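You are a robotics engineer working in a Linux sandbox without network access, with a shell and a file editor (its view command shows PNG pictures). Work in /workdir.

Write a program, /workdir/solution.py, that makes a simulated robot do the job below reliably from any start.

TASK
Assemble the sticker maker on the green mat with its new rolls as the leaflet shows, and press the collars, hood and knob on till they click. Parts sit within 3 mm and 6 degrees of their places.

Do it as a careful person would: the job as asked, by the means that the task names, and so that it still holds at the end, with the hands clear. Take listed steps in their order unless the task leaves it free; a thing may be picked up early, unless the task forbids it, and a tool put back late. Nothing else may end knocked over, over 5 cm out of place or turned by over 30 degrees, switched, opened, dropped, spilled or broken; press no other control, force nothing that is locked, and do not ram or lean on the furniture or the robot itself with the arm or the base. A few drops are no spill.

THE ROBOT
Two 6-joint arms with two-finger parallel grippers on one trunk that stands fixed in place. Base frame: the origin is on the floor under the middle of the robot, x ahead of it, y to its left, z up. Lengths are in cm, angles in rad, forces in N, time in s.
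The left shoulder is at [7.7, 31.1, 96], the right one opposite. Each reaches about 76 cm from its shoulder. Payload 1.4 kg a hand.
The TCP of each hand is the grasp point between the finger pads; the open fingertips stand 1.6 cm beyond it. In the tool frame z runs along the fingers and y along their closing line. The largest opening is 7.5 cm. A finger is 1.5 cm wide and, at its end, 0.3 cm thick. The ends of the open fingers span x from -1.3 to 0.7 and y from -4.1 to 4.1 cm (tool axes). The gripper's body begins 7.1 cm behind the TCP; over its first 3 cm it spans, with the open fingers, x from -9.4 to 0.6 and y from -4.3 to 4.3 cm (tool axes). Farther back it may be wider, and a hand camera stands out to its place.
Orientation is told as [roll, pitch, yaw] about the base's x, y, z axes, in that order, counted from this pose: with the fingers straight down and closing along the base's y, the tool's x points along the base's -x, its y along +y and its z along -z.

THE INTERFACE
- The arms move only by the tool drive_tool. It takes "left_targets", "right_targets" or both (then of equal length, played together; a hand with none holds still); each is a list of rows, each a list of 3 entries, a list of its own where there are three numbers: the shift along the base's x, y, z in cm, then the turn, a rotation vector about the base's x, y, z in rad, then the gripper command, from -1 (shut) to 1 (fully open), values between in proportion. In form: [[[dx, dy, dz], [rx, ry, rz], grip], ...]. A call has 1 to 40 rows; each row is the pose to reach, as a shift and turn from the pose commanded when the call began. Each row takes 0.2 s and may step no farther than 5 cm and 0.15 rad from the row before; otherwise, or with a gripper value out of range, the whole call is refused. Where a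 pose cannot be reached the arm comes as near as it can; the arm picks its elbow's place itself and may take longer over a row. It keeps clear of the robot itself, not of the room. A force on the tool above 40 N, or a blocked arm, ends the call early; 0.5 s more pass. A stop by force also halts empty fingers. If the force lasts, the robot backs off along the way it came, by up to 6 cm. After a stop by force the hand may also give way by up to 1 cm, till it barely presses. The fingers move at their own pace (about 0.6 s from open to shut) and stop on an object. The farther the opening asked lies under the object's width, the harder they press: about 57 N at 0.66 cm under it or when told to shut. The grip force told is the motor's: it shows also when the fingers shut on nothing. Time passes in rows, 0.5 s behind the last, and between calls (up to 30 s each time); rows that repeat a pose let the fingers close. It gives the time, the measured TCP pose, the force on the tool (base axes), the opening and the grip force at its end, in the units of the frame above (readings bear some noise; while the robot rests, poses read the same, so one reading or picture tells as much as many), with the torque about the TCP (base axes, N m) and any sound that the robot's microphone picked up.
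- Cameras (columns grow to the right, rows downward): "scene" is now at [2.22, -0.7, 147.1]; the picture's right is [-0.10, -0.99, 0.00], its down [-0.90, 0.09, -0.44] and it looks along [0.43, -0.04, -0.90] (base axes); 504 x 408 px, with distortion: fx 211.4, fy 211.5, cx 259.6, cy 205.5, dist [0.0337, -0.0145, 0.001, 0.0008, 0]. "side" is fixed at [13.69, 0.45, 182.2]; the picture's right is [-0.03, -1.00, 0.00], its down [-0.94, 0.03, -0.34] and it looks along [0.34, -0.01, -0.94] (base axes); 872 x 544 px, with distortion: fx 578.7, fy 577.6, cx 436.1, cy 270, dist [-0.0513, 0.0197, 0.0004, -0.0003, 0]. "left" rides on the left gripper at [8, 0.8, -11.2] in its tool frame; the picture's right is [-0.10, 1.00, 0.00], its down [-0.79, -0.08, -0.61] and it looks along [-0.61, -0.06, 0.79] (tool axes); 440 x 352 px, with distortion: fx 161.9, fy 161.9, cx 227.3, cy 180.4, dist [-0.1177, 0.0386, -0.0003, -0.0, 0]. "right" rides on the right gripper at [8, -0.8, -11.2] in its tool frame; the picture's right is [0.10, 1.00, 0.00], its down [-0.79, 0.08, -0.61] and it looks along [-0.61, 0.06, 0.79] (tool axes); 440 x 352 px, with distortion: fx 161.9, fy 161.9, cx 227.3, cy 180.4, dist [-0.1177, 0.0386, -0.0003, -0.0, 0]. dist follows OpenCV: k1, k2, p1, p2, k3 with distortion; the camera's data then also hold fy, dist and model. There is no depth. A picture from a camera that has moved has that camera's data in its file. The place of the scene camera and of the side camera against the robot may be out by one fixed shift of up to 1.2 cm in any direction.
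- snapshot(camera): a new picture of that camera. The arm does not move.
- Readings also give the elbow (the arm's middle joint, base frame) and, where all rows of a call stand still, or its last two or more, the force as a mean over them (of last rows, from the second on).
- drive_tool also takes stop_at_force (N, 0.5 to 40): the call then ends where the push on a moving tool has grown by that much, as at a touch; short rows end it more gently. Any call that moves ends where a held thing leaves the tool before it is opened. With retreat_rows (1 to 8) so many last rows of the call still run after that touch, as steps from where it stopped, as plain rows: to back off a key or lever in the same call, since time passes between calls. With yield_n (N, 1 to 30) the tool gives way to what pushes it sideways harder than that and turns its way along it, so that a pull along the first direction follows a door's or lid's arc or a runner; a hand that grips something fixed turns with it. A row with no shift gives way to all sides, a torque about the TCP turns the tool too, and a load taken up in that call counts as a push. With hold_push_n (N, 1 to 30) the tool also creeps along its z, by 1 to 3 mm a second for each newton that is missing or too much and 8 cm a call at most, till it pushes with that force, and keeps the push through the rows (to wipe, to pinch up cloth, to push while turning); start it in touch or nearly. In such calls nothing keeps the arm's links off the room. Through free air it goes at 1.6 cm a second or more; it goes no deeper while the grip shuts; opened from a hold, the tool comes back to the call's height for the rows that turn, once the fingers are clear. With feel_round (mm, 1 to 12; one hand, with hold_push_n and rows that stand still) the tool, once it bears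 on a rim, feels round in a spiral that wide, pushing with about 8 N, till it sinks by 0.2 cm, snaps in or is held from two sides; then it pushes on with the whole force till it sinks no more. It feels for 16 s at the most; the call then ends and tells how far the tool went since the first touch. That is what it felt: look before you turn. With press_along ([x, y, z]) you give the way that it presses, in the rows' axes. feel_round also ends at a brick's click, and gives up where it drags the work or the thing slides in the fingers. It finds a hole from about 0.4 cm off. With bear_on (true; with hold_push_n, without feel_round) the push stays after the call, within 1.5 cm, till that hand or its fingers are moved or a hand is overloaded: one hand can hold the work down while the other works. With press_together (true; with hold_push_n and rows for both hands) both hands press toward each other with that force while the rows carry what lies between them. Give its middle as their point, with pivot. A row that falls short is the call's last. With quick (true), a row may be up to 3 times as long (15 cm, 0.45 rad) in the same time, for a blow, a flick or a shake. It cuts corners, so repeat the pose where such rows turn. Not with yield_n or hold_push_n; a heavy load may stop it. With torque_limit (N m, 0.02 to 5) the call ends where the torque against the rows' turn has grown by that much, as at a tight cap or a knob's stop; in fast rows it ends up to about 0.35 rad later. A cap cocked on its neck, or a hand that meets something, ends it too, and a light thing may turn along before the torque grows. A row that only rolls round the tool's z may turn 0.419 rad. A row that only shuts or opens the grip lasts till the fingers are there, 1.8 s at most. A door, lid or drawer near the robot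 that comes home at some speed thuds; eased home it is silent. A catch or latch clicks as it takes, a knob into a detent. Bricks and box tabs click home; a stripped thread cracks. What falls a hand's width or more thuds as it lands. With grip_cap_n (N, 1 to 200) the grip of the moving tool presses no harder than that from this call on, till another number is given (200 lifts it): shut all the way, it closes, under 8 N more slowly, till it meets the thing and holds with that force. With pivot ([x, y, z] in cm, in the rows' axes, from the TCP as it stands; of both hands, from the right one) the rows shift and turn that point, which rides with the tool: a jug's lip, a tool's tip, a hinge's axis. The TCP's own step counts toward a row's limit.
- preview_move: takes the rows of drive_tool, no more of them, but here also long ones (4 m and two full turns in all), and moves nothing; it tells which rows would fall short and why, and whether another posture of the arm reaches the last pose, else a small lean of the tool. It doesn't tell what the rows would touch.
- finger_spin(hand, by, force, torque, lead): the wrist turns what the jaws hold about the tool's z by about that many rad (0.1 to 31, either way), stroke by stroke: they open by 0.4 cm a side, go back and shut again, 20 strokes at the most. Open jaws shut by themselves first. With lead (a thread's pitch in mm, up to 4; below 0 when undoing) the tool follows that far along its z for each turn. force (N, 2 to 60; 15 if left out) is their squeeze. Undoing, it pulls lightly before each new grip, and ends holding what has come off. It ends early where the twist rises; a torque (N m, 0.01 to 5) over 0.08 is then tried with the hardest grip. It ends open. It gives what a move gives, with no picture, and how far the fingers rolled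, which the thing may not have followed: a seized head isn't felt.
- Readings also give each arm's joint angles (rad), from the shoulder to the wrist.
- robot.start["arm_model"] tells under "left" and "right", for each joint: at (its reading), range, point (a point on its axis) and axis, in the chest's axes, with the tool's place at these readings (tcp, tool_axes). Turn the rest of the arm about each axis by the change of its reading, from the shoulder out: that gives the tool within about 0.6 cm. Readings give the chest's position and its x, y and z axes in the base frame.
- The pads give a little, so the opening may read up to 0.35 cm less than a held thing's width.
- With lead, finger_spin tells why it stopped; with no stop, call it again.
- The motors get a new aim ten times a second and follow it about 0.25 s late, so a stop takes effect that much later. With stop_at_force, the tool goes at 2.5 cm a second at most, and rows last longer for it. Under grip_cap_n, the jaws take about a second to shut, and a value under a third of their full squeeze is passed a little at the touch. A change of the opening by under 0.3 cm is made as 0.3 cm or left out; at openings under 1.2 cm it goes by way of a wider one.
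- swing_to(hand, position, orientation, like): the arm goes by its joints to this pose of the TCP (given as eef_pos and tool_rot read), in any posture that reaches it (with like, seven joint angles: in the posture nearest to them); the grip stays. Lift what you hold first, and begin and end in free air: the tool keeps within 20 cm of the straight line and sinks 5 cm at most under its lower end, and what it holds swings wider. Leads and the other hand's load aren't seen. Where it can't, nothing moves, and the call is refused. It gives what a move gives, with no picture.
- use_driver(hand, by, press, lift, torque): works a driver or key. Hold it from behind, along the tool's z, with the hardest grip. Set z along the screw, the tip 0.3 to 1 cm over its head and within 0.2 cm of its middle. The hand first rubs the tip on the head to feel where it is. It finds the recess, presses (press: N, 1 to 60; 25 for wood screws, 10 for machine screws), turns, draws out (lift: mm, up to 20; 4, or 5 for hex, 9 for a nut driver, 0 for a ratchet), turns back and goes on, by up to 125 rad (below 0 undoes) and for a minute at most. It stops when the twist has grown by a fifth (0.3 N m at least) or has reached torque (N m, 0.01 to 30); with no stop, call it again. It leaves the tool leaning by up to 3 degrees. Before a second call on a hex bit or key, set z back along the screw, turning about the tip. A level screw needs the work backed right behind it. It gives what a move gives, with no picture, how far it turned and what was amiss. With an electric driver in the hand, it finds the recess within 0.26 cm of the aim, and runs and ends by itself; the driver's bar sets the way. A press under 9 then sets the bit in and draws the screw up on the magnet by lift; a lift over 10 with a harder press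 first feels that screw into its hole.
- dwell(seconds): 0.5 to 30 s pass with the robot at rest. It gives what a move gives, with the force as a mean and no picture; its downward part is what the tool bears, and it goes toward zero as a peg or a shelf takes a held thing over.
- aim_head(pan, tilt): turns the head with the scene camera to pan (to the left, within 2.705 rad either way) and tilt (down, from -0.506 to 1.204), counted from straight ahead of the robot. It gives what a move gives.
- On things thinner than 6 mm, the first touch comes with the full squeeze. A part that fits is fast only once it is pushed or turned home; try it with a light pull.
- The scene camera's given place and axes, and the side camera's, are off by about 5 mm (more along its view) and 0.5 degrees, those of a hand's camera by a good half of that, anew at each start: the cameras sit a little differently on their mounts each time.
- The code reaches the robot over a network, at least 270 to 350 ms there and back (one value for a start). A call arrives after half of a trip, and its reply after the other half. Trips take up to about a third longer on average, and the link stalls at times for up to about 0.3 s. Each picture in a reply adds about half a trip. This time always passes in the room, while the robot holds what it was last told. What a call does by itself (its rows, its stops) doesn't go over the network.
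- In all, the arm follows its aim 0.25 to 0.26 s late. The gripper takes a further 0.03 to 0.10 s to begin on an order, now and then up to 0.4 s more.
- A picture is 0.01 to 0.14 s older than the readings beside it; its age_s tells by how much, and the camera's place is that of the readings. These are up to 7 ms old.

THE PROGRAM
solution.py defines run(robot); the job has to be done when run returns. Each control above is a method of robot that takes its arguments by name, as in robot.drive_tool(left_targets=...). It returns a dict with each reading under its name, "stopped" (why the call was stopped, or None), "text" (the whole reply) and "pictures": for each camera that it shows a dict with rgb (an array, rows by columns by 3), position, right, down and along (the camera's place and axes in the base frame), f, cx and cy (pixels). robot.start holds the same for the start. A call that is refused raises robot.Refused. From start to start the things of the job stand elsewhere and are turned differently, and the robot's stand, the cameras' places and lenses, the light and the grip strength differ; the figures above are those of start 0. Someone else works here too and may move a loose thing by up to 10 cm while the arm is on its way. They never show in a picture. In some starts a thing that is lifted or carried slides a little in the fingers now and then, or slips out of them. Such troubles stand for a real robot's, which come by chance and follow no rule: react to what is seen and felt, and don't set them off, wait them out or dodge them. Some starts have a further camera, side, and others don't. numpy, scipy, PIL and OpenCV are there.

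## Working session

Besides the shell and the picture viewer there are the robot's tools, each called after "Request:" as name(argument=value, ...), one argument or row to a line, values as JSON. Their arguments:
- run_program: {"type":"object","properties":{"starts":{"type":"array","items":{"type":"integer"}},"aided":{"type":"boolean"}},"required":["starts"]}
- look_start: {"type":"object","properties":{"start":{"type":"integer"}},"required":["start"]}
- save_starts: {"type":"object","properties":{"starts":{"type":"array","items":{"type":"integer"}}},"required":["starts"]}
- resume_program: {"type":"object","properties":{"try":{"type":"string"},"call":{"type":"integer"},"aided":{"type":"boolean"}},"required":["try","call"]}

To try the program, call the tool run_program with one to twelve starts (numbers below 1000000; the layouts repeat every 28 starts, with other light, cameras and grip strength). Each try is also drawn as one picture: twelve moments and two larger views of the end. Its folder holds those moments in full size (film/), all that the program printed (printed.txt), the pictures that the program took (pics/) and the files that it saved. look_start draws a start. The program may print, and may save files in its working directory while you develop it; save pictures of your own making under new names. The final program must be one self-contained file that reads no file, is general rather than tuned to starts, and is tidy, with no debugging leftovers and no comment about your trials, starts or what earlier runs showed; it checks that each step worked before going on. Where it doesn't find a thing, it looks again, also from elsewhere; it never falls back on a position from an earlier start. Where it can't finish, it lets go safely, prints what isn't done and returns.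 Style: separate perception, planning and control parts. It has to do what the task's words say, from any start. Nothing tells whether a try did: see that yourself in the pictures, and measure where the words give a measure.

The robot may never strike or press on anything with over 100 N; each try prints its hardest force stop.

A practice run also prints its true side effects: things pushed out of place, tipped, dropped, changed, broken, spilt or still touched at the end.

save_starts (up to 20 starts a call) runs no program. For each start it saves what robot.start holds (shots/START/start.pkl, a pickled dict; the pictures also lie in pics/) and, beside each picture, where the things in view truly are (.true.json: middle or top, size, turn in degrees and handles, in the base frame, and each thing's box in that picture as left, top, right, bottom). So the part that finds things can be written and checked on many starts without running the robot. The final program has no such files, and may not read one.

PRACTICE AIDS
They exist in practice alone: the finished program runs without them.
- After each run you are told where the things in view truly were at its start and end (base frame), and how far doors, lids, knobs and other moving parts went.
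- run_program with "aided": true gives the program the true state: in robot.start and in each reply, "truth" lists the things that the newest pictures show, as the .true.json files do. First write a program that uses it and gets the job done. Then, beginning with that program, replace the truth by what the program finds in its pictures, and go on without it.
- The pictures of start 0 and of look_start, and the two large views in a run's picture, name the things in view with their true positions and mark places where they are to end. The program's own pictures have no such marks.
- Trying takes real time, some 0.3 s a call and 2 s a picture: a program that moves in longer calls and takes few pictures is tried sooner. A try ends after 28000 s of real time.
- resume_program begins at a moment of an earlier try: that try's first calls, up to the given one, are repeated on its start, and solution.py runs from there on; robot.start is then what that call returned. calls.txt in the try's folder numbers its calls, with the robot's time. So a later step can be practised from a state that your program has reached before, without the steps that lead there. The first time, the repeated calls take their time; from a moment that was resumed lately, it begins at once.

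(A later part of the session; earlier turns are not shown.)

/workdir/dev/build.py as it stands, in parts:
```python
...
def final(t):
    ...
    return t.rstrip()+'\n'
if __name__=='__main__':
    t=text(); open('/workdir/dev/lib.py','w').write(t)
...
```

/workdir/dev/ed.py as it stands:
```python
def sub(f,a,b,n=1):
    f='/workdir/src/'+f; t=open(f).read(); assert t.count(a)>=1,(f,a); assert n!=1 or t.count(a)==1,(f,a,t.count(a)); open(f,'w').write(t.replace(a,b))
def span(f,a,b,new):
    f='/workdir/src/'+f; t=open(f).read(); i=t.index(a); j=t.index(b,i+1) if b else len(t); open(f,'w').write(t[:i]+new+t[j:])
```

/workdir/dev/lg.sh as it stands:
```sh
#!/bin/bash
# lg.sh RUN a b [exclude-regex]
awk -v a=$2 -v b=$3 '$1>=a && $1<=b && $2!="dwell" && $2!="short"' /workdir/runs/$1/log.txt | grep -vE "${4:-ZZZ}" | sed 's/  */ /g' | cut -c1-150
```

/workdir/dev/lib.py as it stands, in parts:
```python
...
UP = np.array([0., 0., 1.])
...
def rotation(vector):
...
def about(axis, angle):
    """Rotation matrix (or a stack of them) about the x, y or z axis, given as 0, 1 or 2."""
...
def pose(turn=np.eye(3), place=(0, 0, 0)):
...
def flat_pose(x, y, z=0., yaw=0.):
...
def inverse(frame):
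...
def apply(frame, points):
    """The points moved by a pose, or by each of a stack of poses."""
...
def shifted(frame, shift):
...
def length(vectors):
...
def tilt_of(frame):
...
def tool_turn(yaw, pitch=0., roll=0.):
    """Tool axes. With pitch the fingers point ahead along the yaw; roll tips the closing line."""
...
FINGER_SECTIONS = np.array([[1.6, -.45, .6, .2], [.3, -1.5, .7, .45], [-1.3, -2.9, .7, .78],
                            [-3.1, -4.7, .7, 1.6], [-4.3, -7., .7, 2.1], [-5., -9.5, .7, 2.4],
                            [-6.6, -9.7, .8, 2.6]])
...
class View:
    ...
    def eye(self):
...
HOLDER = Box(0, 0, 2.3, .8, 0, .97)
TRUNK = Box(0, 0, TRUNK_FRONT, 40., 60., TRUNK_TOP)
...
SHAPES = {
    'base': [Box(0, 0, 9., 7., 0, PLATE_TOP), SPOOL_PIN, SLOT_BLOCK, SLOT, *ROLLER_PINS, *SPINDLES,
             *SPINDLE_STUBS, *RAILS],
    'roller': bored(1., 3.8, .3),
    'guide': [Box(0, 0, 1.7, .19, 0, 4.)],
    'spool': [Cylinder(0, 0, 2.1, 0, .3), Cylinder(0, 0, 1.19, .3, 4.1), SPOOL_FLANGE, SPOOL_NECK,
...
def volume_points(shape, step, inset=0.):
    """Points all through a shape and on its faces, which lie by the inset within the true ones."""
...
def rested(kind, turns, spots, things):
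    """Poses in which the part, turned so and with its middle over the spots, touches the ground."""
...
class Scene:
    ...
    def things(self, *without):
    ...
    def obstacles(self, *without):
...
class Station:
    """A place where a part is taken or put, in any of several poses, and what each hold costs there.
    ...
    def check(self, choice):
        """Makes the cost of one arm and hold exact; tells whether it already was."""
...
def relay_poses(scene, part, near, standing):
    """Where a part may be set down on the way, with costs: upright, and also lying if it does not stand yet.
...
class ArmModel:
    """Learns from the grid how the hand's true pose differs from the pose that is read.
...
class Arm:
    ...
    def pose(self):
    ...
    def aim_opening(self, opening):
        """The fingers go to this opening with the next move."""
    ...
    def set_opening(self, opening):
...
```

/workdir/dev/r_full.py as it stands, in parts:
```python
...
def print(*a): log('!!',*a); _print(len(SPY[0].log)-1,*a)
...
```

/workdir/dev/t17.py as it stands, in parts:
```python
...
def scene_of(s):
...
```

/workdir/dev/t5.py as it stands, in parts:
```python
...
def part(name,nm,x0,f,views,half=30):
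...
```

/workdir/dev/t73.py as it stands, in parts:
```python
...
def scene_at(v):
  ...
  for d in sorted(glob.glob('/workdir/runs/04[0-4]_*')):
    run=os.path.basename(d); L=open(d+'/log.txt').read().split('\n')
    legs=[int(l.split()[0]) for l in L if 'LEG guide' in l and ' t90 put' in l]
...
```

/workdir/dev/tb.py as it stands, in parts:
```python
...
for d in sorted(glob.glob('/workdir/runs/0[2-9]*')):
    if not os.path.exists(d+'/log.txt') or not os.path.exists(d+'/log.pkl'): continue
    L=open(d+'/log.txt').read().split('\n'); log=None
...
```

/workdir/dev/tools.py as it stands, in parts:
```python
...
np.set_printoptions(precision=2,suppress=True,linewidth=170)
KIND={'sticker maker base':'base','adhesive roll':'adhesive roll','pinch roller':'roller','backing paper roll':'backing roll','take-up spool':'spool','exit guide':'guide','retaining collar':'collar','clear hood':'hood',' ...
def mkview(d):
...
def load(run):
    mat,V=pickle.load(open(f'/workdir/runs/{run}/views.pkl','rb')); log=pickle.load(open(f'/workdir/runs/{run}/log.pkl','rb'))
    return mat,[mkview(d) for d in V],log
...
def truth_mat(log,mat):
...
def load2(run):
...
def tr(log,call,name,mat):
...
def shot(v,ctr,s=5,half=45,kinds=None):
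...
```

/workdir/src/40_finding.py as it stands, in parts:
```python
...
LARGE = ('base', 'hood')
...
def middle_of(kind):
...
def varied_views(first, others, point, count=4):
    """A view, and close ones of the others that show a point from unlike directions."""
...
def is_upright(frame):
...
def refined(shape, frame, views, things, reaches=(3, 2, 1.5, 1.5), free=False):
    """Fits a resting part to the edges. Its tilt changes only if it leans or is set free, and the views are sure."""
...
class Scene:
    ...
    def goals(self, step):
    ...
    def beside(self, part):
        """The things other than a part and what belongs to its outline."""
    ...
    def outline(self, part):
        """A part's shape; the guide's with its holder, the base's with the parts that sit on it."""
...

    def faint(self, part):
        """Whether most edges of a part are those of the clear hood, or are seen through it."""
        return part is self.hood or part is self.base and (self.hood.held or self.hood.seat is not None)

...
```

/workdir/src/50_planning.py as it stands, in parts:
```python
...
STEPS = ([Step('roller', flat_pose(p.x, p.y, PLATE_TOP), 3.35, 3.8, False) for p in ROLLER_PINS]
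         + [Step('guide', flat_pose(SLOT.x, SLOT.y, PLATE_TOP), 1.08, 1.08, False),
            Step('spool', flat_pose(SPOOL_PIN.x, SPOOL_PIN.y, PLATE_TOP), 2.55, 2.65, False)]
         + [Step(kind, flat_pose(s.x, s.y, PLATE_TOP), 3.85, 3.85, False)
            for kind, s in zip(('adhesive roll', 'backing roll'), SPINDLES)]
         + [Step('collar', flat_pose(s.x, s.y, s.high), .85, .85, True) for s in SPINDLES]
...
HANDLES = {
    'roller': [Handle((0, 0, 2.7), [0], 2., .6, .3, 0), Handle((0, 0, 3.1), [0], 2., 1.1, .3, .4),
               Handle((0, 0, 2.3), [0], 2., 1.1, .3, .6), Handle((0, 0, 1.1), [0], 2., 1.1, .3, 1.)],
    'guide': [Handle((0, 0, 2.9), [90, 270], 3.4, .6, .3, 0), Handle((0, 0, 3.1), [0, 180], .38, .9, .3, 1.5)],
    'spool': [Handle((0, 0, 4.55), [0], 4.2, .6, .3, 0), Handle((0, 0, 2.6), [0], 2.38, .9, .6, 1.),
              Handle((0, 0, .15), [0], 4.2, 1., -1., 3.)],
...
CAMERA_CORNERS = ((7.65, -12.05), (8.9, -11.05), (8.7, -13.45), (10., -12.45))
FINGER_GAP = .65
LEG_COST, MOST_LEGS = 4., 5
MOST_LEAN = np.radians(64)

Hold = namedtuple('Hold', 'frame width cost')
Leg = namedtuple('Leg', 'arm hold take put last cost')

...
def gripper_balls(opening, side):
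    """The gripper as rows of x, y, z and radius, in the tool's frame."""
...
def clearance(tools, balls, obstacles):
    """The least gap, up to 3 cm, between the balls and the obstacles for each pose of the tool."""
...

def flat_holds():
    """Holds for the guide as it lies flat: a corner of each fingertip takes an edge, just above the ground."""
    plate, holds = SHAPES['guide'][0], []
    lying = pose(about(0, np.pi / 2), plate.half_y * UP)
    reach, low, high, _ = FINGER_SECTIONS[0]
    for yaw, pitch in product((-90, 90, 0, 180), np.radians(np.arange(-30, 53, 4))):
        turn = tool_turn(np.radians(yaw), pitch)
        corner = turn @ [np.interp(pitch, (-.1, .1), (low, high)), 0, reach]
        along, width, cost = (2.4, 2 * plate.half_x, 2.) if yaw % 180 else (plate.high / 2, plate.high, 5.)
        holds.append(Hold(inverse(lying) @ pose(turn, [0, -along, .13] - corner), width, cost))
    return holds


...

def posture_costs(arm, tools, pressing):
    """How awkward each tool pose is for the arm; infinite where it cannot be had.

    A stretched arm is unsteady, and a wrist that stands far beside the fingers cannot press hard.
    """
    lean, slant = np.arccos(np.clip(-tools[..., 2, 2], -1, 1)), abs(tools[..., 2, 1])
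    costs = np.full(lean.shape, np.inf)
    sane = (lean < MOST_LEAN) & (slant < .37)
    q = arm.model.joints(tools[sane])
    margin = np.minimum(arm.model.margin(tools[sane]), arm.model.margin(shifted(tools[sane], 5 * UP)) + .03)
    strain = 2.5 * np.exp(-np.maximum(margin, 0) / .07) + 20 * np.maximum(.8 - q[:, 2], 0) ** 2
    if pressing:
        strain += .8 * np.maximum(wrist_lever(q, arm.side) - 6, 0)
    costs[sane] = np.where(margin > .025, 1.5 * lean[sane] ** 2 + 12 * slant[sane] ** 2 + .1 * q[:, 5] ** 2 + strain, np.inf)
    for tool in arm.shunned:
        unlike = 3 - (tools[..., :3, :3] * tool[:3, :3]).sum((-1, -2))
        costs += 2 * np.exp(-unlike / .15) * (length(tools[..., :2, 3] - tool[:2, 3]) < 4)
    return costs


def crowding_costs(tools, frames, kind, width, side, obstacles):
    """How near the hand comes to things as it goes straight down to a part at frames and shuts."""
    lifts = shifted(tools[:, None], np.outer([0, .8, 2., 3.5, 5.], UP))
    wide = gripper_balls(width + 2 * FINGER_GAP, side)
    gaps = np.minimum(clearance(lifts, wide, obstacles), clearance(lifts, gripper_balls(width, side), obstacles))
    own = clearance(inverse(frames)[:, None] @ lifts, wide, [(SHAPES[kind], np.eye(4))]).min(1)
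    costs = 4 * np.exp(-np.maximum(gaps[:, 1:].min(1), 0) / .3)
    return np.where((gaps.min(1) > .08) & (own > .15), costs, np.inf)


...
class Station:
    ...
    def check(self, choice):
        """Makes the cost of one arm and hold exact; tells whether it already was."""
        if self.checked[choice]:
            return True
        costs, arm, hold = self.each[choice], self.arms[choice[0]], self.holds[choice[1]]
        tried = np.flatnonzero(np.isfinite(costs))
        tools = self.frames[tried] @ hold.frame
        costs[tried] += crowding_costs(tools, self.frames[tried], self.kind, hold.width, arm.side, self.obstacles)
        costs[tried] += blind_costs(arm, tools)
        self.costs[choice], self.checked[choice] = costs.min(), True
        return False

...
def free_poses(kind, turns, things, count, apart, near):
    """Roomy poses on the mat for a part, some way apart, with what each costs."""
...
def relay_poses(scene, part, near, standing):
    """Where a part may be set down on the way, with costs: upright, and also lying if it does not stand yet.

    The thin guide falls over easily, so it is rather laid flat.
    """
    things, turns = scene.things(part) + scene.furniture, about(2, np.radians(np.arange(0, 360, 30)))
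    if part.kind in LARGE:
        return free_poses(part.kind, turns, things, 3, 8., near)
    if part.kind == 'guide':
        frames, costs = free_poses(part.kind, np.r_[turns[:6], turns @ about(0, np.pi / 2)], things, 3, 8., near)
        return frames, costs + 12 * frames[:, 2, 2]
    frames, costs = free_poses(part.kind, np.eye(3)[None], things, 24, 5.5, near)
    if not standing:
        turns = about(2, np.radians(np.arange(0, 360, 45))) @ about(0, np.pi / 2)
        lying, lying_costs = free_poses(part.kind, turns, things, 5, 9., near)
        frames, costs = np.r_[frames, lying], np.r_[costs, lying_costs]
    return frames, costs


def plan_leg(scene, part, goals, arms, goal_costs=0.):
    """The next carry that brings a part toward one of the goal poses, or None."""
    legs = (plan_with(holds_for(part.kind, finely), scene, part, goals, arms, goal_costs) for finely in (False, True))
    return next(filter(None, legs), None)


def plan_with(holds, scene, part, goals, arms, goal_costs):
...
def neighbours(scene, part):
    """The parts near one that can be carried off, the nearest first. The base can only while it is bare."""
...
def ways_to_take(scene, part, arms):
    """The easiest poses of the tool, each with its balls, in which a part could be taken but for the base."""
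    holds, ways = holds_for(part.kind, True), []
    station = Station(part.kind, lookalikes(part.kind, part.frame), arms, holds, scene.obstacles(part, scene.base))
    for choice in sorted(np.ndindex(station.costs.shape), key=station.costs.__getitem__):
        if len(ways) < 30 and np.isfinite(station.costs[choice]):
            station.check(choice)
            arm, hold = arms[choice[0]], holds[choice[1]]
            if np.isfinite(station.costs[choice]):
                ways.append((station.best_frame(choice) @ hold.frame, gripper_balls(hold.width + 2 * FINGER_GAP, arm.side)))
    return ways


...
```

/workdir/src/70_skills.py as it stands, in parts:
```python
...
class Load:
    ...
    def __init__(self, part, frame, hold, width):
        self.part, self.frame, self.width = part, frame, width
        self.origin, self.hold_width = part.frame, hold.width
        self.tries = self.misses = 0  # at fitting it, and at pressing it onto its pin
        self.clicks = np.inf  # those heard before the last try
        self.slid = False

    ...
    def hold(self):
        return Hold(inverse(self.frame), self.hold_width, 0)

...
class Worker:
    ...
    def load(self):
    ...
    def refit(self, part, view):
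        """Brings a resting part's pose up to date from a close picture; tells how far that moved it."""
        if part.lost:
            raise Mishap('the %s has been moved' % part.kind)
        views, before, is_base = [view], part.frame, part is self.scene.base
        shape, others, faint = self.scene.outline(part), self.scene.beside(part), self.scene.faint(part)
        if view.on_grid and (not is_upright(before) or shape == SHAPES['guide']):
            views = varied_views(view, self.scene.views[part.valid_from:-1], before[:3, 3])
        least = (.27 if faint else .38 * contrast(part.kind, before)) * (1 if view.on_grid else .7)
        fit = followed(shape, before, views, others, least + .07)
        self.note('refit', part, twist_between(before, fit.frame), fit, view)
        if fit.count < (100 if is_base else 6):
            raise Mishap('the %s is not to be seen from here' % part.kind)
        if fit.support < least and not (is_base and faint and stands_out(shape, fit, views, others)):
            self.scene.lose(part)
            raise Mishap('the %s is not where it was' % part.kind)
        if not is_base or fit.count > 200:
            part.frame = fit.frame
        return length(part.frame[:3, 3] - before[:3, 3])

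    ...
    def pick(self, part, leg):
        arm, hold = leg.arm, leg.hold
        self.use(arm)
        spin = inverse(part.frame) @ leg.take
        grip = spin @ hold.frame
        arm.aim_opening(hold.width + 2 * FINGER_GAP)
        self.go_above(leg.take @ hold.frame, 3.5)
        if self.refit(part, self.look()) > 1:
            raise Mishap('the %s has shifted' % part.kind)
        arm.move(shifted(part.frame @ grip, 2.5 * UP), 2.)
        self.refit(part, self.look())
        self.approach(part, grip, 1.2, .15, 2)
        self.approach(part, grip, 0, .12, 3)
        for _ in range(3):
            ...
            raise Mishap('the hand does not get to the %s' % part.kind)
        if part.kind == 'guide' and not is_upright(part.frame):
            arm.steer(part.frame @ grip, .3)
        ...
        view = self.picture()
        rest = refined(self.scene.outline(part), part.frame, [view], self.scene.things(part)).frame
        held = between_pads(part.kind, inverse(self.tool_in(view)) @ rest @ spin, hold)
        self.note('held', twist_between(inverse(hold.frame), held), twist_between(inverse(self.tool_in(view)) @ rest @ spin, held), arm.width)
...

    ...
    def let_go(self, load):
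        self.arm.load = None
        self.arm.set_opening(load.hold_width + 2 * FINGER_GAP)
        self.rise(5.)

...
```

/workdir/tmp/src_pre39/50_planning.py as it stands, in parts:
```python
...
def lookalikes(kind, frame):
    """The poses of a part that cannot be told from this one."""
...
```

```bash
cd /workdir/dev; cat > ta.py <<'E'
from t73 import *
ims=[]
for run,calls in (('053_start1061',(176,200)),('053_start1061',(296,312)),('053_start1027',(164,180))):
    mat,V,log=load2(run); Mt=truth_mat(log,mat)
    ks=[c for c in V if calls[0]<=c<=calls[1]]
    for k in (ks[0],ks[-1]):
        T=[t for j in range(k-3,k+3) for t in tr(log,j,'guide',Mt)]; print(run,k,T[-1:],V[k].things[2][1] is not None and V[k].things[2][1][:3])
        ims.append(shot(V[k],T[-1][0],4,45,['guide','base']))
cv2.imwrite('/workdir/tmp/a.png',np.vstack([np.hstack(ims[::2]),np.hstack(ims[1::2])]))
E
python ta.py | sed 's/array//g' | tr -d '\n' | sed 's/053/\n053/g; s/  */ /g'
```

```text
053_start1061 176 [(([-5.36, -2.19, 2.8 ]), 27, -92.0)] False
053_start1061 199 [(([2.27, 7.34, 6.6 ]), 6, -91.0)] False
053_start1061 298 [(([-0.43, 7.29, 1.2 ]), 90, -97.0)] False
053_start1061 312 [(([-0.43, 7.29, 1.2 ]), 90, -97.0)] [[ 0.11 0. 0.99 -2.35] [ 0.99 -0. -0.11 7.57] [ 0. 1. -0. 1.22]]
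053_start1027 168 [(([-8.3, -4.7, 0.8]), 108, -90.0)] False
053_start1027 180 [(([-8.3, -4.7, 0.8]), 108, -90.0)] [[-0. 0.29 -0.96 -6.38] [-1. 0.01 0. -4.68] [ 0.01 0.96 0.29 0.11]]
```

View /workdir/tmp/a.png

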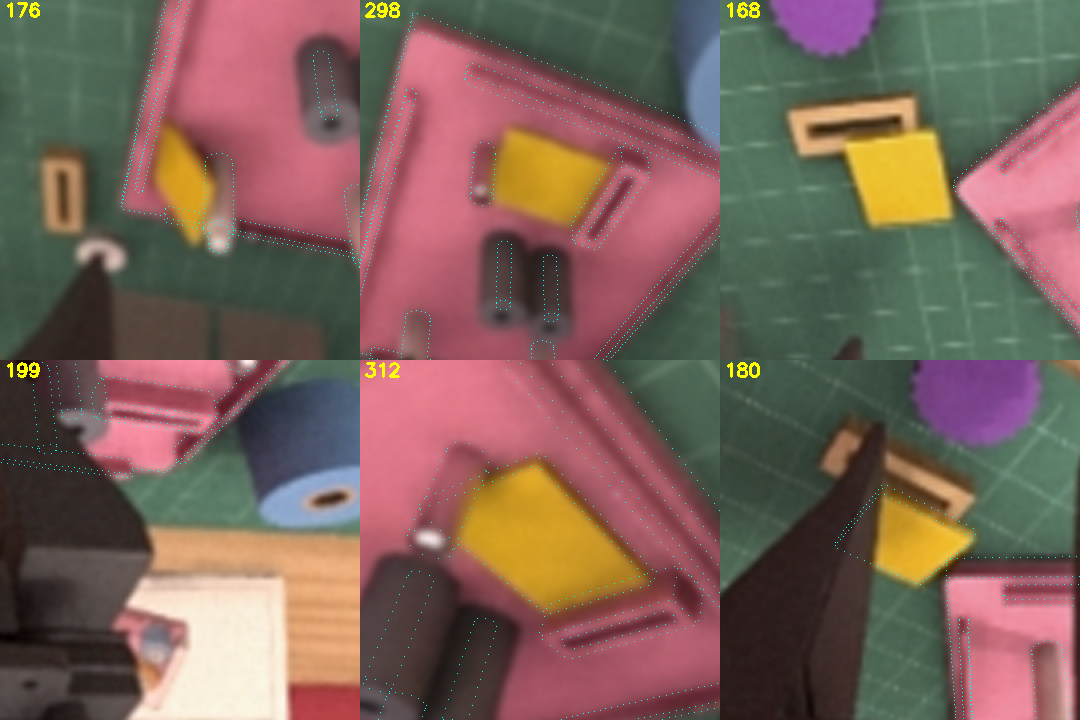

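```bash
cd /workdir/dev; cat > /tmp/e.py <<'E'
from ed import *
S='70_skills.py'; P='50_planning.py'
sub(P,'''FINGER_GAP = .65
''','''FINGER_GAP, TIGHT_GAP = .65, .3
''')
sub(P,'''Hold = namedtuple('Hold', 'frame width cost')
''','''Hold = namedtuple('Hold', 'frame width opening cost')
''')
span(P,'def flat_holds():','def posture_costs','''def flat_holds(gap):
    """Holds for the guide as it lies flat: a corner of each fingertip takes an edge, just above the ground."""
    plate, holds = SHAPES['guide'][0], []
    lying = pose(about(0, np.pi / 2), plate.half_y * UP)
    reach, low, high, _ = FINGER_SECTIONS[0]
    across, lengthwise = ((-90, 90), 2 * plate.half_x), ((0, 180), plate.high)
    places = [(0, 2.4, across, 2.), (0, 2., lengthwise, 5.)]
    if gap < FINGER_GAP:
        places += [(0, up, across, 4.) for up in (.7, 1.5, 3.3)] + [(x, 2., lengthwise, 6.) for x in (-1., 1.)]
    for (x, up, (yaws, width), cost), pitch in product(places, np.radians(np.arange(-30, 53, 4))):
        for turn in tool_turn(np.radians(yaws), pitch):
            corner = turn @ [np.interp(pitch, (-.1, .1), (low, high)), 0, reach]
            holds.append(Hold(inverse(lying) @ pose(turn, [x, -up, .13] - corner), width, width + 2 * gap, cost))
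    return holds


def end_holds(kind, gap):
    """The hold by its two ends for a roller or a roll that lies crosswise."""
    body, turn = SHAPES[kind][0], about(0, np.pi / 2)
    frame = pose(turn, middle_of(kind) - max(2.2 - body.radius, .5) * turn[:, 2])
    return [Hold(frame, body.high, body.high + 2 * gap, 4.)]


@lru_cache(None)
def holds_for(kind, finely, gap=FINGER_GAP):
    """The poses of the tool in the part's frame in which nothing but the pads touch it."""
    pitches = np.r_[-135:160:2] if finely else np.r_[-35:66:5, -135:-40:10, 75:160:10]
    if kind in LARGE:
        pitches = np.r_[-10:56:8]
    holds = []
    for handle, pitch in product(HANDLES[kind], np.radians(pitches)):
        tips = handle.floor + (1.6 - handle.depth) * np.cos(pitch) + .6 * abs(np.sin(pitch))
        point = np.r_[handle.point[:2], max(handle.point[2], tips)]
        cost = handle.cost + 12 * max(pitch - .67, 0) * (kind in LARGE)
        for turn in tool_turn(np.radians(handle.yaws), pitch):
            frame = pose(turn, point - handle.depth * turn[:, 2])
            openings = handle.width + np.array([.4, .9, 2 * gap])
            if all(clearance(frame, gripper_balls(o, 0), [(SHAPES[kind], np.eye(4))]) > .12 for o in openings):
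                holds.append(Hold(frame, handle.width, openings[-1], cost))
    return holds + (flat_holds(gap) if kind == 'guide' else end_holds(kind, gap) if 'roll' in kind else [])


''')
sub(P,'def crowding_costs(tools, frames, kind, width, side, obstacles):','def crowding_costs(tools, frames, kind, hold, side, obstacles):')
sub(P,'''    wide = gripper_balls(width + 2 * FINGER_GAP, side)
    gaps = np.minimum(clearance(lifts, wide, obstacles), clearance(lifts, gripper_balls(width, side), obstacles))
''','''    wide, shut = gripper_balls(hold.opening, side), gripper_balls(hold.width, side)
    gaps = np.minimum(clearance(lifts, wide, obstacles), clearance(lifts, shut, obstacles))
''')
sub(P,'self.kind, hold.width, arm.side, self.obstacles)','self.kind, hold, arm.side, self.obstacles)')
sub(P,'''    legs = (plan_with(holds_for(part.kind, finely), scene, part, goals, arms, goal_costs) for finely in (False, True))
''','''    choices = (holds_for(part.kind, finely, gap) for finely, gap in ((False, FINGER_GAP), (True, FINGER_GAP), (True, TIGHT_GAP)))
    legs = (plan_with(holds, scene, part, goals, arms, goal_costs) for holds in choices)
''')
sub(P,'holds, ways = holds_for(part.kind, True), []','holds, ways = holds_for(part.kind, True, FINGER_GAP), []')
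sub(P,'def holds_for(kind, finely, gap=FINGER_GAP):','def holds_for(kind, finely, gap):')
sub(P,'gripper_balls(hold.width + 2 * FINGER_GAP, arm.side)))','gripper_balls(hold.opening, arm.side)))')
sub(S,'self.origin, self.hold_width = part.frame, hold.width','self.origin, self.planned = part.frame, hold')
sub(S,'return Hold(inverse(self.frame), self.hold_width, 0)','return self.planned._replace(frame=inverse(self.frame))')
sub(S,'arm.aim_opening(hold.width + 2 * FINGER_GAP)','arm.aim_opening(hold.opening)')
sub(S,'self.arm.set_opening(load.hold_width + 2 * FINGER_GAP)','self.arm.set_opening(load.hold.opening)')
sub(S,'''        views, before, is_base = [view], part.frame, part is self.scene.base
        shape, others, faint = self.scene.outline(part), self.scene.beside(part), self.scene.faint(part)
        if view.on_grid and (not is_upright(before) or shape == SHAPES['guide']):
            views = varied_views(view, self.scene.views[part.valid_from:-1], before[:3, 3])
''','''        views, before, is_base = self.scene.views_of(part, view), part.frame, part is self.scene.base
        shape, others, faint = self.scene.outline(part), self.scene.beside(part), self.scene.faint(part)
''')
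sub(S,'''        rest = refined(self.scene.outline(part), part.frame, [view], self.scene.things(part)).frame
''','''        rest = refined(self.scene.outline(part), part.frame, self.scene.views_of(part, view), self.scene.beside(part)).frame
''')
sub('40_finding.py','''    def faint(self, part):''','''    def views_of(self, part, view):
        """The newest view, with older ones from other sides where one view cannot tell the part's pose."""
        if not view.on_grid or is_upright(part.frame) and self.outline(part) != SHAPES['guide']:
            return [view]
        return varied_views(view, [v for v in self.views[part.valid_from:] if v is not view], part.frame[:3, 3])

    def faint(self, part):''')
E
PYTHONPATH=. python /tmp/e.py; python build.py r_drop.py; grep -n "hold_width\|FINGER_GAP" ../src/7*.py ../src/6*.py r_*.py; cat > t77.py <<'E'
"""Monte Carlo of guide landings."""
from t73 import *
import t17,time
def setup(run):
    mat,V=pickle.load(open(f'/workdir/runs/{run}/views.pkl','rb')); V=[mkview(d) for d in V]
    v=[v for v in V if v.load and v.load[0]=='guide'][0]; sc=scene_at(v)
    first=[v.things[2][1] for v in V if v.things[2][1] is not None][0]
    _,arms,_=t17.scene_of(25)
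    for a in arms: a.model=ArmModel(a.side,mat); a.mount=pose(np.eye(3),[8,0,-11.2]); a.shunned=[]; a.shoulder=apply(inverse(mat),np.array([7.7,31.1*a.side,96]))
    sc.holder=first; sc.furniture=[([TRUNK],inverse(mat)),([HOLDER],first)]
    return sc,arms
def heights(sc,P):
    H=np.zeros(P.shape[:-1])
    for shape,f in sc.things(sc.parts[2])+sc.furniture[1:]:
        if tilt_of(f)>.1: continue
        L=(P[...,:2]-f[:2,3])@f[:2,:2]
        for s in shape:
            if s.high==s.low: continue
            ins=np.hypot(L[...,0]-s.x,L[...,1]-s.y)<s.radius if isinstance(s,Cylinder) else (abs(L[...,0]-s.x)<s.half_x)&(abs(L[...,1]-s.y)<s.half_y)
            H=np.where(ins,np.maximum(H,f[2,3]+s.high),H)
    return H
LOC=volume_points(SHAPES['guide'],.2)-middle_of('guide'); LOC=LOC[abs(LOC[:,1])>.15]
TILTS=np.array([(0,0,0)]+[(t*np.cos(a),t*np.sin(a),0) for t in np.radians([5,10,15,20,25,32,40,50,60,68]) for a in np.radians(np.arange(0,360,15))])
def landing(sc,rng):
    S=(sc.base.frame@STEPS[2].seat)[:2,3]
    while True:
        xy=sc.holder[:2,3]+rng.uniform(.1,1)*(S-sc.holder[:2,3])+rng.normal(0,2,2)
        R=rotation(TILTS)@about(2,rng.uniform(0,2*np.pi))@about(0,np.pi/2); P=LOC@np.swapaxes(R,1,2)+np.r_[xy,0]
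        z=(heights(sc,P)-P[...,2]).max(1); k=np.argmin(z)
        if z[k]<3.1 and abs(xy[0])<14: return pose(R[k],np.r_[xy,z[k]]-R[k]@middle_of('guide')),np.degrees(length(TILTS[k])),z[k]
def tiers(sc,arms,g):
    for n,(fine,gap) in enumerate(((False,FINGER_GAP),(True,FINGER_GAP),(True,TIGHT_GAP))):
        if plan_with(holds_for('guide',fine,gap),sc,g,sc.goals(STEPS[2]),arms,0.): return n
def one(run):
    sc,arms=setup(run); g=sc.parts[2]; rng=np.random.default_rng(1); out=[]; t=time.time()
    for _ in range(8):
        g.frame,tl,z=landing(sc,rng); r=tiers(sc,arms,g)
        if r is None:
            ns=neighbours(sc,g); old=[n.frame for n in ns]
            for n in ns: n.frame=shifted(n.frame,[0,0,-50])
            r='N' if ns and tiers(sc,arms,g) is not None else None
            if r is None:
                rs=[p for p in sc.parts if p.seat is not None]; seats=[p.seat for p in rs]
                for p in rs: p.seat=None
                r='R' if tiers(sc,arms,g) is not None else '-'
                for p,s in zip(rs,seats): p.seat=s
            for n,f in zip(ns,old): n.frame=f
        out.append('%s(%d,%.1f)'%(r,tl,z))
    return run+' '+' '.join(out)+' %.0fs'%(time.time()-t)
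if __name__=='__main__':
    from multiprocessing import Pool
    for run,c in(('053_start1061',312),('053_start1027',180)):
        sc,arms=setup(run); g=sc.parts[2]; g.frame=[d for d in pickle.load(open(f'/workdir/runs/{run}/views.pkl','rb'))[1] if d['call']==c][0]['things'][2][1]; print(run,tiers(sc,arms,g),flush=True)
    for o in Pool(2).imap(one,['045_start%d'%s for s in range(38,48)]): print(o,flush=True)
E
time python t77.py
```

```text
2449 lines
../src/70_skills.py:464:                    self.arm.set_opening(max(self.arm.width, 1.) + 2 * FINGER_GAP)
053_start1061 2
053_start1027 None
045_start38 0(10,1.6) 0(25,1.3) 0(10,1.7) 0(14,0.8) 0(14,0.7) -(59,2.8) 0(0,0.2) R(32,2.2) 16s
045_start39 0(10,1.7) 0(25,1.2) 0(14,1.8) 0(0,0.2) 0(14,0.8) 0(10,1.7) 2(14,1.8) 0(0,0.2) 19s
045_start40 0(10,1.7) 0(25,1.2) 0(14,1.8) 0(0,0.2) 0(14,0.8) 0(10,1.7) 2(14,1.8) 0(0,0.2) 14s
045_start41 0(10,1.6) 0(25,1.2) 2(14,1.6) 0(14,0.7) 0(14,0.7) 0(32,2.8) 0(59,2.8) 0(0,0.2) 13s
045_start42 0(10,1.7) 0(25,1.2) 0(14,1.8) 0(0,0.2) 0(14,0.8) 0(10,1.7) 2(14,1.8) 0(0,0.2) 30s
045_start43 0(10,1.7) 0(25,1.2) 0(14,1.8) 0(0,0.2) 0(14,0.8) 0(10,1.7) 2(14,1.8) 0(0,0.2) 12s
045_start44 0(10,1.7) 0(25,1.2) 0(14,1.8) 0(0,0.2) 0(14,0.8) 0(10,1.7) 2(14,1.8) 0(0,0.2) 12s
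045_start45 2(14,1.7) 0(40,1.8) 0(20,1.9) 0(40,1.3) 0(14,0.7) 0(40,2.8) 0(14,0.9) 0(25,2.1) 18s
045_start46 0(10,1.7) 0(25,1.2) 0(14,1.8) 0(0,0.2) 0(14,0.8) 0(10,1.7) 2(14,1.8) 0(0,0.2) 11s
045_start47 -(0,1.2) -(50,2.7) 2(25,2.2) 0(25,2.2) 0(14,0.8) 2(14,1.7) 2(5,2.1) 0(50,2.8) 33s
real	1m52.105s
user	3m8.021s
sys	0m0.879s
```

```bash
cd /workdir/dev; cat > /tmp/e.py <<'E'
from ed import *
P='50_planning.py'
sub(P,'''    places = [(0, 2.4, across, 2.), (0, 2., lengthwise, 5.)]
    if gap < FINGER_GAP:
        places += [(0, up, across, 4.) for up in (.7, 1.5, 3.3)] + [(x, 2., lengthwise, 6.) for x in (-1., 1.)]
    for (x, up, (yaws, width), cost), pitch in product(places, np.radians(np.arange(-30, 53, 4))):
''','''    places = [((0, -2.4, .13), across, 2.), ((0, -2., .13), lengthwise, 5.)]
    if gap < FINGER_GAP:
        places += [((0, -up, .13), across, 4.) for up in (.7, 1.5, 3.3)]
        places += [((x, -2., z), lengthwise, 5 + 10 * z) for x, z in ((-1, .13), (1, .13), (-.7, .25), (.7, .25))]
    for (place, (yaws, width), cost), pitch in product(places, np.radians(np.arange(-30, 53, 4))):
''')
sub(P,'pose(turn, [x, -up, .13] - corner)','pose(turn, place - corner)')
E
PYTHONPATH=. python /tmp/e.py; python build.py r_drop.py; cat > ta.py <<'E'
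from t77 import *
run,c='053_start1027',180
sc,arms=setup(run); g=sc.parts[2]; g.frame=[d for d in pickle.load(open(f'/workdir/runs/{run}/views.pkl','rb'))[1] if d['call']==c][0]['things'][2][1]; print(run,tiers(sc,arms,g),flush=True)
H=flat_holds(.3); obs=sc.obstacles(g)
for f in lookalikes('guide',g.frame):
  out=[]
  for h in H:
    t=f@h.frame
    if t[2,2]<-.5:
        b=gripper_balls(h.opening,1); cl=[clearance(t,b,[o]) for o in obs]; k=int(np.argmin(cl))
        out.append((round(float(cl[k]),2),k,h.width,h.cost,float(min(posture_costs(a,t[None],False)[0] for a in arms))))
  print(sorted(out)[::-1][:8])
print(len(obs))
E
python ta.py
```

```text
2450 lines
053_start1027 None
[(0.33, 0, 3.4, 2.0, inf), (0.32, 11, 3.4, 2.0, inf), (0.3, 0, 3.4, 2.0, inf), (0.27, 0, 3.4, 2.0, inf), (0.25, 11, 3.4, 2.0, inf), (0.23, 0, 3.4, 2.0, inf), (0.18, 12, 3.4, 4.0, 0.31886824334906066), (0.18, 11, 3.4, 2.0, inf)]
[]
13
```

```bash
cd /workdir/dev; cat > ta.py <<'E'
from t77 import *
run,c='053_start1027',180
sc,arms=setup(run); g=sc.parts[2]; g.frame=[d for d in pickle.load(open(f'/workdir/runs/{run}/views.pkl','rb'))[1] if d['call']==c][0]['things'][2][1]
H=flat_holds(.3); obs=sc.obstacles(g); f=g.frame; out=[]
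for h in H:
    t=f@h.frame; pc=float(min(posture_costs(a,t[None],False)[0] for a in arms))
    if np.isfinite(pc):
        lifts=shifted(t,np.outer([0,.8,2,3.5,5],UP))
        cl=np.array([np.minimum(*[clearance(lifts,gripper_balls(w,1),[o]) for w in (h.opening,h.width)]) for o in obs]); k=np.unravel_index(np.argmin(cl),cl.shape)
        own=clearance(inverse(f)@lifts,gripper_balls(h.opening,1),[(SHAPES['guide'],np.eye(4))]).min()
        out.append((round(float(cl[k]),2),int(k[0]),int(k[1]),round(float(own),2),h.width,h.cost,round(pc,1),(h.frame[:3,3]).round(1).tolist()))
for o in sorted(out)[::-1][:10]: print(o)
print([(len(s),f[:3,3].round()) for s,f in obs])
E
python ta.py | sed 's/array//g'
```

```text
(0.18, 12, 0, 0.3, 3.4, 4.0, 0.3, [0.0, 1.6, 0.5])
(0.16, 11, 0, 0.3, 3.4, 4.0, 0.2, [0.0, 1.6, 3.0])
(0.16, 11, 0, 0.3, 3.4, 4.0, 0.1, [-0.0, 1.6, 3.5])
(0.16, 11, 0, 0.3, 3.4, 4.0, 0.1, [-0.0, 1.6, 3.3])
(0.16, 11, 0, 0.3, 3.4, 4.0, 0.1, [0.0, 1.6, 3.2])
(0.16, 11, 0, 0.3, 3.4, 4.0, 0.1, [0.0, 1.6, 3.1])
(0.16, 0, 0, 0.3, 3.4, 4.0, 0.1, [0.0, 1.6, 0.6])
(0.15, 11, 0, 0.3, 3.4, 4.0, 0.2, [-0.0, 1.6, 3.8])
(0.15, 11, 0, 0.3, 3.4, 4.0, 0.2, [-0.0, 1.6, 3.7])
(0.15, 11, 0, 0.3, 3.4, 4.0, 0.1, [-0.0, 1.6, 3.6])
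[(14, ([-4.,  8.,  0.])), (4, ([  4., -23.,   0.])), (3, ([ 4., 28.,  0.])), (3, ([-10.,  29.,   0.])), (6, ([-4., 21.,  0.])), (2, ([-15.,  -6.,   0.])), (3, ([-5., 31., -0.])), (3, ([ 3., 19.,  0.])), (3, ([-4., 10.,  1.])), (3, ([-3.,  8.,  1.])), (1, ([-54.,   6., -75.])), (1, ([-10.,  -6.,  -0.])), (2, ([0., 0., 0.]))]
```

```bash
cd /workdir/dev; cat > ta.py <<'E'
from t77 import *
run,c='053_start1027',180
sc,arms=setup(run); g=sc.parts[2]; f=g.frame=[d for d in pickle.load(open(f'/workdir/runs/{run}/views.pkl','rb'))[1] if d['call']==c][0]['things'][2][1]
H=holds_for('guide',True,.3); obs=sc.obstacles(g)
st=Station('guide',lookalikes('guide',f),arms,H,obs)
for ch in np.ndindex(st.costs.shape):
    if np.isfinite(st.costs[ch]): st.check(ch)
ok=[ch for ch in np.ndindex(st.costs.shape) if np.isfinite(st.costs[ch])]
print(len(ok),[(ch[0],H[ch[1]].cost,round(float(st.costs[ch]),1)) for ch in ok][:10])
print(tilt_of(f), f)
fr,co=relay_poses(sc,g,f[:3,3],False); print(len(fr))
for yaw in (0,90):
    g.frame=rested('guide',(about(2,np.radians(yaw))@about(0,np.pi/2))[None],np.array([[-5.,-12]]),[])[0]; print(tiers(sc,arms,g))
g.frame=sc.holder; print(tiers(sc,arms,g))
E
python ta.py | sed 's/array//g'
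```

```text
23 [(0, 2.0, 0.9), (0, 2.0, 1.0), (0, 4.0, 2.5), (0, 4.0, 0.8), (0, 4.0, 0.8), (0, 4.0, 0.8), (1, 2.0, 0.8), (1, 2.0, 0.9), (1, 4.0, 1.8), (1, 4.0, 1.6)]
1.2774264549580547 [[-0.    0.29 -0.96 -6.38]
 [-1.    0.01  0.   -4.68]
 [ 0.01  0.96  0.29  0.11]
 [ 0.    0.    0.    1.  ]]
54
2
0
0
```

```bash
cd /workdir/dev; cat >> ta.py <<'E'
import lib
g.frame=f
_c=lib.cheapest_route
def spy(takes,puts,allowed):
    r=_c(takes,puts,allowed)
    if len(takes)>1:
        hc=np.array([h.cost for h in takes[0].holds])
        take,put=(np.array([s.costs for s in st]) for st in (takes,puts))
        legs=(take[:,None]+put+hc).min((2,3))
        print('from 0',np.isfinite(legs[0]).sum(),'to goal',np.isfinite(legs[:,0]).sum(),[ (t.frames[0][:2,3].round(),round(tilt_of(t.frames[0]),1)) for t,l in zip(takes,legs[:,0]) if np.isfinite(l)][:5])
        print('standing puts',[int(np.isfinite(legs[:,j]).sum()) for j in range(len(puts)) if is_upright(puts[j].frames[0])])
        print([(p.frames[0][:2,3].round().tolist()) for p in puts[1:20]])
    return r
lib.cheapest_route=spy
print(plan_with(H,sc,g,sc.goals(STEPS[2]),arms,0.))
E
python ta.py | sed 's/array//g; s/np.float64//g' | tail -4
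```

```text
from 0 19 to goal 17 [(([ 2., -4.]), (0.0)), (([ 0., -6.]), (0.0)), (([ 0., -6.]), (0.0)), (([ 4., -4.]), (0.0)), (([ 4., -4.]), (0.0))]
standing puts [17, 15, 18, 18, 18, 17, 13, 18, 15, 15, 15, 17, 13, 12, 12, 16, 12, 17, 9]
[[2.0, -4.0], [0.0, -6.0], [0.0, -6.0], [4.0, -4.0], [4.0, -4.0], [4.0, -4.0], [6.0, -3.0], [2.0, -5.0], [3.0, -8.0], [1.0, -4.0], [3.0, -4.0], [1.0, -8.0], [0.0, -6.0], [4.0, -6.0], [4.0, -7.0], [0.0, -5.0], [2.0, -8.0], [2.0, -4.0], [8.0, -2.0]]
None
```

```bash
cd /workdir/dev; python - <<'E'
s=open('ta.py').read()
s=s.replace("        print('from 0'","        F=np.isfinite(legs); R=F[0].copy(); print(np.flatnonzero(R)); R2=F[R].any(0); print(np.flatnonzero(R2)); print(np.flatnonzero(F[:,0]), allowed[:,0].all(), np.isnan(legs).sum(), np.isnan(take).sum(), np.isnan(put).sum())\n        print('from 0'")
open('ta.py','w').write(s)
E
python ta.py | sed 's/array//g; s/np.float64//g' | tail -7 | head -4
```

```text
[ 7  9 11 12 14 15 17 18 22 24 28 29 30 43 46 47 51 53 54]
[ 7  8  9 10 11 12 13 14 15 16 17 18 22 23 24 25 26 27 28 29 30 31 41 42 43 44 45 46 47 48 49 50 51 52 53 54]
[ 1  2  3  4  5  6 19 20 21 32 33 34 35 37 38 39 40] True 0 0 0
from 0 19 to goal 17 [(([ 2., -4.]), (0.0)), (([ 0., -6.]), (0.0)), (([ 0., -6.]), (0.0)), (([ 4., -4.]), (0.0)), (([ 4., -4.]), (0.0))]
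```

```bash
cd /workdir/dev; cat > /tmp/e.py <<'E'
from ed import *
P='50_planning.py'
sub(P,'''        frames, costs = free_poses(part.kind, np.r_[turns[:6], turns @ about(0, np.pi / 2)], things, 3, 8., near)
        return frames, costs + 12 * frames[:, 2, 2]
''','''        frames, costs = free_poses(part.kind, np.r_[turns[:6], turns @ about(0, np.pi / 2)], things, 6, 10., near)
        return frames, costs + 12 * frames[:, 2, 2]
''')
E
PYTHONPATH=. python /tmp/e.py; python build.py r_drop.py; sed -i 's/default_rng(1)/default_rng(int(run[-2:]))/' t77.py; time python t77.py
```

```text
2450 lines
053_start1061 2
053_start1027 2
045_start38 0(20,1.8) 0(25,1.2) 0(25,1.2) 0(0,0.2) 0(10,1.6) 2(50,2.5) 0(50,2.5) 0(14,0.9) 17s
045_start39 0(0,1.9) 0(14,1.8) 0(0,2.3) 0(14,0.7) 0(0,1.9) 0(5,2.1) 0(20,1.8) 0(14,0.8) 21s
045_start40 0(32,1.7) 0(32,1.6) 0(25,1.5) 0(0,1.2) 0(5,2.1) 0(25,1.5) 0(20,1.1) 0(14,0.7) 23s
045_start41 0(0,2.3) 0(40,2.9) 0(0,0.2) 0(0,0.2) 0(40,2.5) 0(25,1.2) 0(0,0.2) 0(10,2.1) 12s
045_start42 0(10,1.9) 0(0,1.2) 0(20,1.1) 0(20,2.0) 0(20,1.2) 0(10,1.8) 0(10,1.6) 0(0,0.2) 41s
045_start43 0(5,2.1) 2(20,1.9) 0(10,1.8) 0(0,0.2) 0(32,1.1) 0(14,0.8) 2(50,2.5) 0(20,0.9) 20s
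045_start44 0(14,0.7) 0(0,0.2) 0(14,1.9) 0(25,2.6) 0(20,2.0) 0(20,0.9) 0(14,0.8) 0(0,1.9) 10s
045_start45 0(14,1.8) 0(10,1.6) 0(10,1.8) 0(50,2.5) 0(0,0.2) -(50,3.1) 0(14,0.8) 2(10,1.5) 28s
045_start46 2(14,2.0) 0(10,1.7) 0(14,1.8) 0(0,1.2) 0(14,0.9) 0(25,1.2) 0(14,0.8) 0(10,2.1) 15s
045_start47 2(10,1.6) 0(0,1.2) 0(0,1.9) R(68,3.1) R(25,2.0) 0(10,1.8) 0(25,2.1) 0(32,1.5) 25s
real	2m5.356s
user	3m37.100s
sys	0m5.729s
```

```bash
cd /workdir/dev; cat > tt.py <<'E'
"""true offsets at touches: python tt.py run a b"""
from t73 import *
import re
d='/workdir/runs/'+sys.argv[1]; L=open(d+'/log.txt').read().split('\n'); log=pickle.load(open(d+'/log.pkl','rb')); prev=None; out=[]
for l in L:
    w=l.split()
    if len(w)<3 or not w[0].isdigit(): continue
    if w[1]=='LEG': kind=w[2]
    if w[1]=='touch' and int(sys.argv[2])<=int(w[0])<=int(sys.argv[3]) and prev=='press':
        c=int(w[0]); T=log[c][2].get('truth') or []
        b=[t for t in T if 'base' in t['name']]; g=[t for t in T if kind in t['name'].replace('backing paper','backing')]
        if b and g:
            B=flat_pose(*b[0]['centre'],np.radians(b[0]['yaw'])); g=max(g,key=lambda t:t['centre'][2]); p=apply(inverse(B),g['centre'])
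            seats=np.array([s.seat[:2,3] for s in STEPS if s.kind.startswith(kind)]); o=p[:2]-seats[np.argmin(length(seats-p[:2]))]
            out.append('%d:%.1f,%.1f z%.1f y%d t%d'%(c,o[0]*10,o[1]*10,p[2],(g['yaw']-b[0]['yaw']+90)%180-90,g['tilt']))
    prev=w[1] if w[1] in('press','peck','touch') else prev
print(' | '.join(out))
E
python tt.py 053_start53 270 600; python tt.py 053_start1061 200 300;  ./lg.sh 053_start53 483 590 "refit base|peck|press|inhand|touch" | head -30
```

```text
281:-1.1,-2.8 z1.2 y5 t0 | 288:-0.9,-1.8 z1.2 y6 t1 | 295:0.3,0.0 z1.2 y5 t0 | 302:-1.1,-2.8 z1.2 y5 t0 | 309:0.5,1.0 z1.2 y5 t0 | 325:-0.9,-1.8 z1.2 y5 t1 | 334:-0.8,-0.8 z1.2 y5 t0 | 341:-0.9,-1.8 z1.2 y5 t0 | 360:-1.5,1.3 z1.2 y5 t0 | 369:0.2,-1.0 z1.2 y10 t0 | 376:-0.7,0.1 z1.1 y3 t0 | 391:0.2,-1.0 z1.2 y5 t0 | 398:-3.6,0.6 z1.2 y5 t0 | 405:-1.7,0.3 z1.2 y5 t0 | 412:-0.8,-0.8 z1.2 y5 t0 | 426:-0.1,-3.0 z1.2 y5 t1 | 433:-1.2,3.3 z1.2 y5 t0 | 440:-0.7,0.1 z1.4 y5 t0 | 449:-0.5,1.1 z1.2 y5 t0 | 465:0.3,0.0 z1.2 y5 t0 | 472:1.6,1.8 z1.2 y5 t0 | 479:-2.6,0.4 z1.2 y5 t0 | 578:0.2,0.0 z0.3 y-1 t1
218:0.2,1.7 z1.2 y6 t6 | 225:1.0,2.9 z1.2 y6 t6 | 232:-0.8,1.6 z1.2 y6 t6 | 248:-0.1,3.7 z1.2 y6 t6 | 255:-0.1,3.7 z1.2 y5 t6 | 262:-1.0,2.6 z1.2 y6 t6 | 276:0.3,0.7 z1.2 y5 t7 | 283:0.0,2.7 z1.2 y5 t6 | 292:0.0,2.7 z1.2 y11 t6
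 493 refit guide [4.3 0.1 -0.0 | 0.0 0.0 11.0] 0.58 n78 T(11.6 2.5 -9.0 t60/0) 
 493 LEG guide right c6.2 w3.4 take y12 p35 [-8.58 -4.48] t0 put y9 p35 [0.64 5.85] t0 
 496 refit guide [0.1 0.1 -0.0 | 0.0 0.0 -0.5] 0.48 n140 T(11.5 2.3 -9.0 t60/0) 
 498 refit guide [0.0 0.1 -0.0 | -0.0 0.0 -0.1] 0.47 n230 T(11.5 2.2 -9.0 t60/0) 
 501 refit guide [-0.0 0.0 -0.0 | -0.0 0.0 -0.4] 0.44 n301 T(11.5 2.2 -9.0 t60/0) 
 501 grasp [-0.2 -0.9 -2.2 | 0.0 0.0 -0.5]
 502 !! Note: the fingers did not shut on the guide.
 516 LEG guide left c19.1 w3.4 take y9 p24 [-9.12 -4.53] t60 put y90 p-6 [-2. 22.] t90 relay
 519 refit guide [-0.0 0.0 -0.1 | 0.1 0.7 0.1] 0.86 n316 T(-0.2 0.2 0.3 t60/61) 
 521 refit guide [-0.0 -0.0 0.0 | -0.1 0.1 -0.1] 0.85 n302 T(-0.2 0.3 0.3 t60/61) 
 526 refit guide [-0.0 -0.0 0.1 | -0.4 -0.2 -0.0] 0.85 n306 T(-0.2 0.3 0.2 t60/61) 
 526 grasp [-0.9 -0.0 -1.7 | -0.3 0.0 -0.2]
 529 held [-0.3 -0.0 -1.7 | 6.9 -3.0 0.9] [0.1 -0.8 0.0 | 1.0 -0.0 -6.3] 3.29
 541 refit guide [-1.3 1.8 -0.0 | -0.0 -0.0 -0.1] 0.80 n87 T(2.1 -0.2 0.1 t90/90) 
 548 LEG guide left c11.3 w3.4 take y90 p-30 [-2.03 22.08] t90 put y9 p60 [0.64 5.85] t0 
 550 refit guide [-0.1 -0.1 -0.0 | -0.0 0.0 -0.2] 0.82 n348 T(2.0 -0.1 0.1 t90/90) 
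 552 refit guide [0.0 -0.0 -0.0 | -0.0 0.0 0.1] 0.82 n348 T(2.1 -0.1 0.1 t90/90) 
 556 refit guide [-0.0 0.0 -0.0 | -0.0 0.0 -0.0] 0.81 n333 T(2.1 -0.1 0.1 t90/90) 
 556 grasp [0.3 0.0 0.2 | 0.1 -0.3 -0.1]
 559 held [0.1 -0.0 -0.1 | -0.3 -0.5 -0.2] [0.0 -0.6 0.0 | 0.4 0.0 -0.7] 3.29
 579 lowered [-1.0 -0.1 0.9 | 0.3 0.7 -0.8]
 582 seated guide [0.1 -0.1 -0.8 | -0.8 0.7 0.6] 0.80 n59 T(-0.4 0.4 0.5 t0/1) [0.8, 0.57, 0.53, 0.4, 0.54, 0.43]
 588 guide 0.84 136
 588 LEG spool left c4.5 w4.2 take y-6 p20 [-10.88 28.01] t0 put y-30 p20 [-4.5 4.98] t0 
 590 refit spool [0.2 0.2 0.0 | -0.0 0.0 0.0] 0.72 n216 T(1.8 -0.1 0.5 t0/0) 
```

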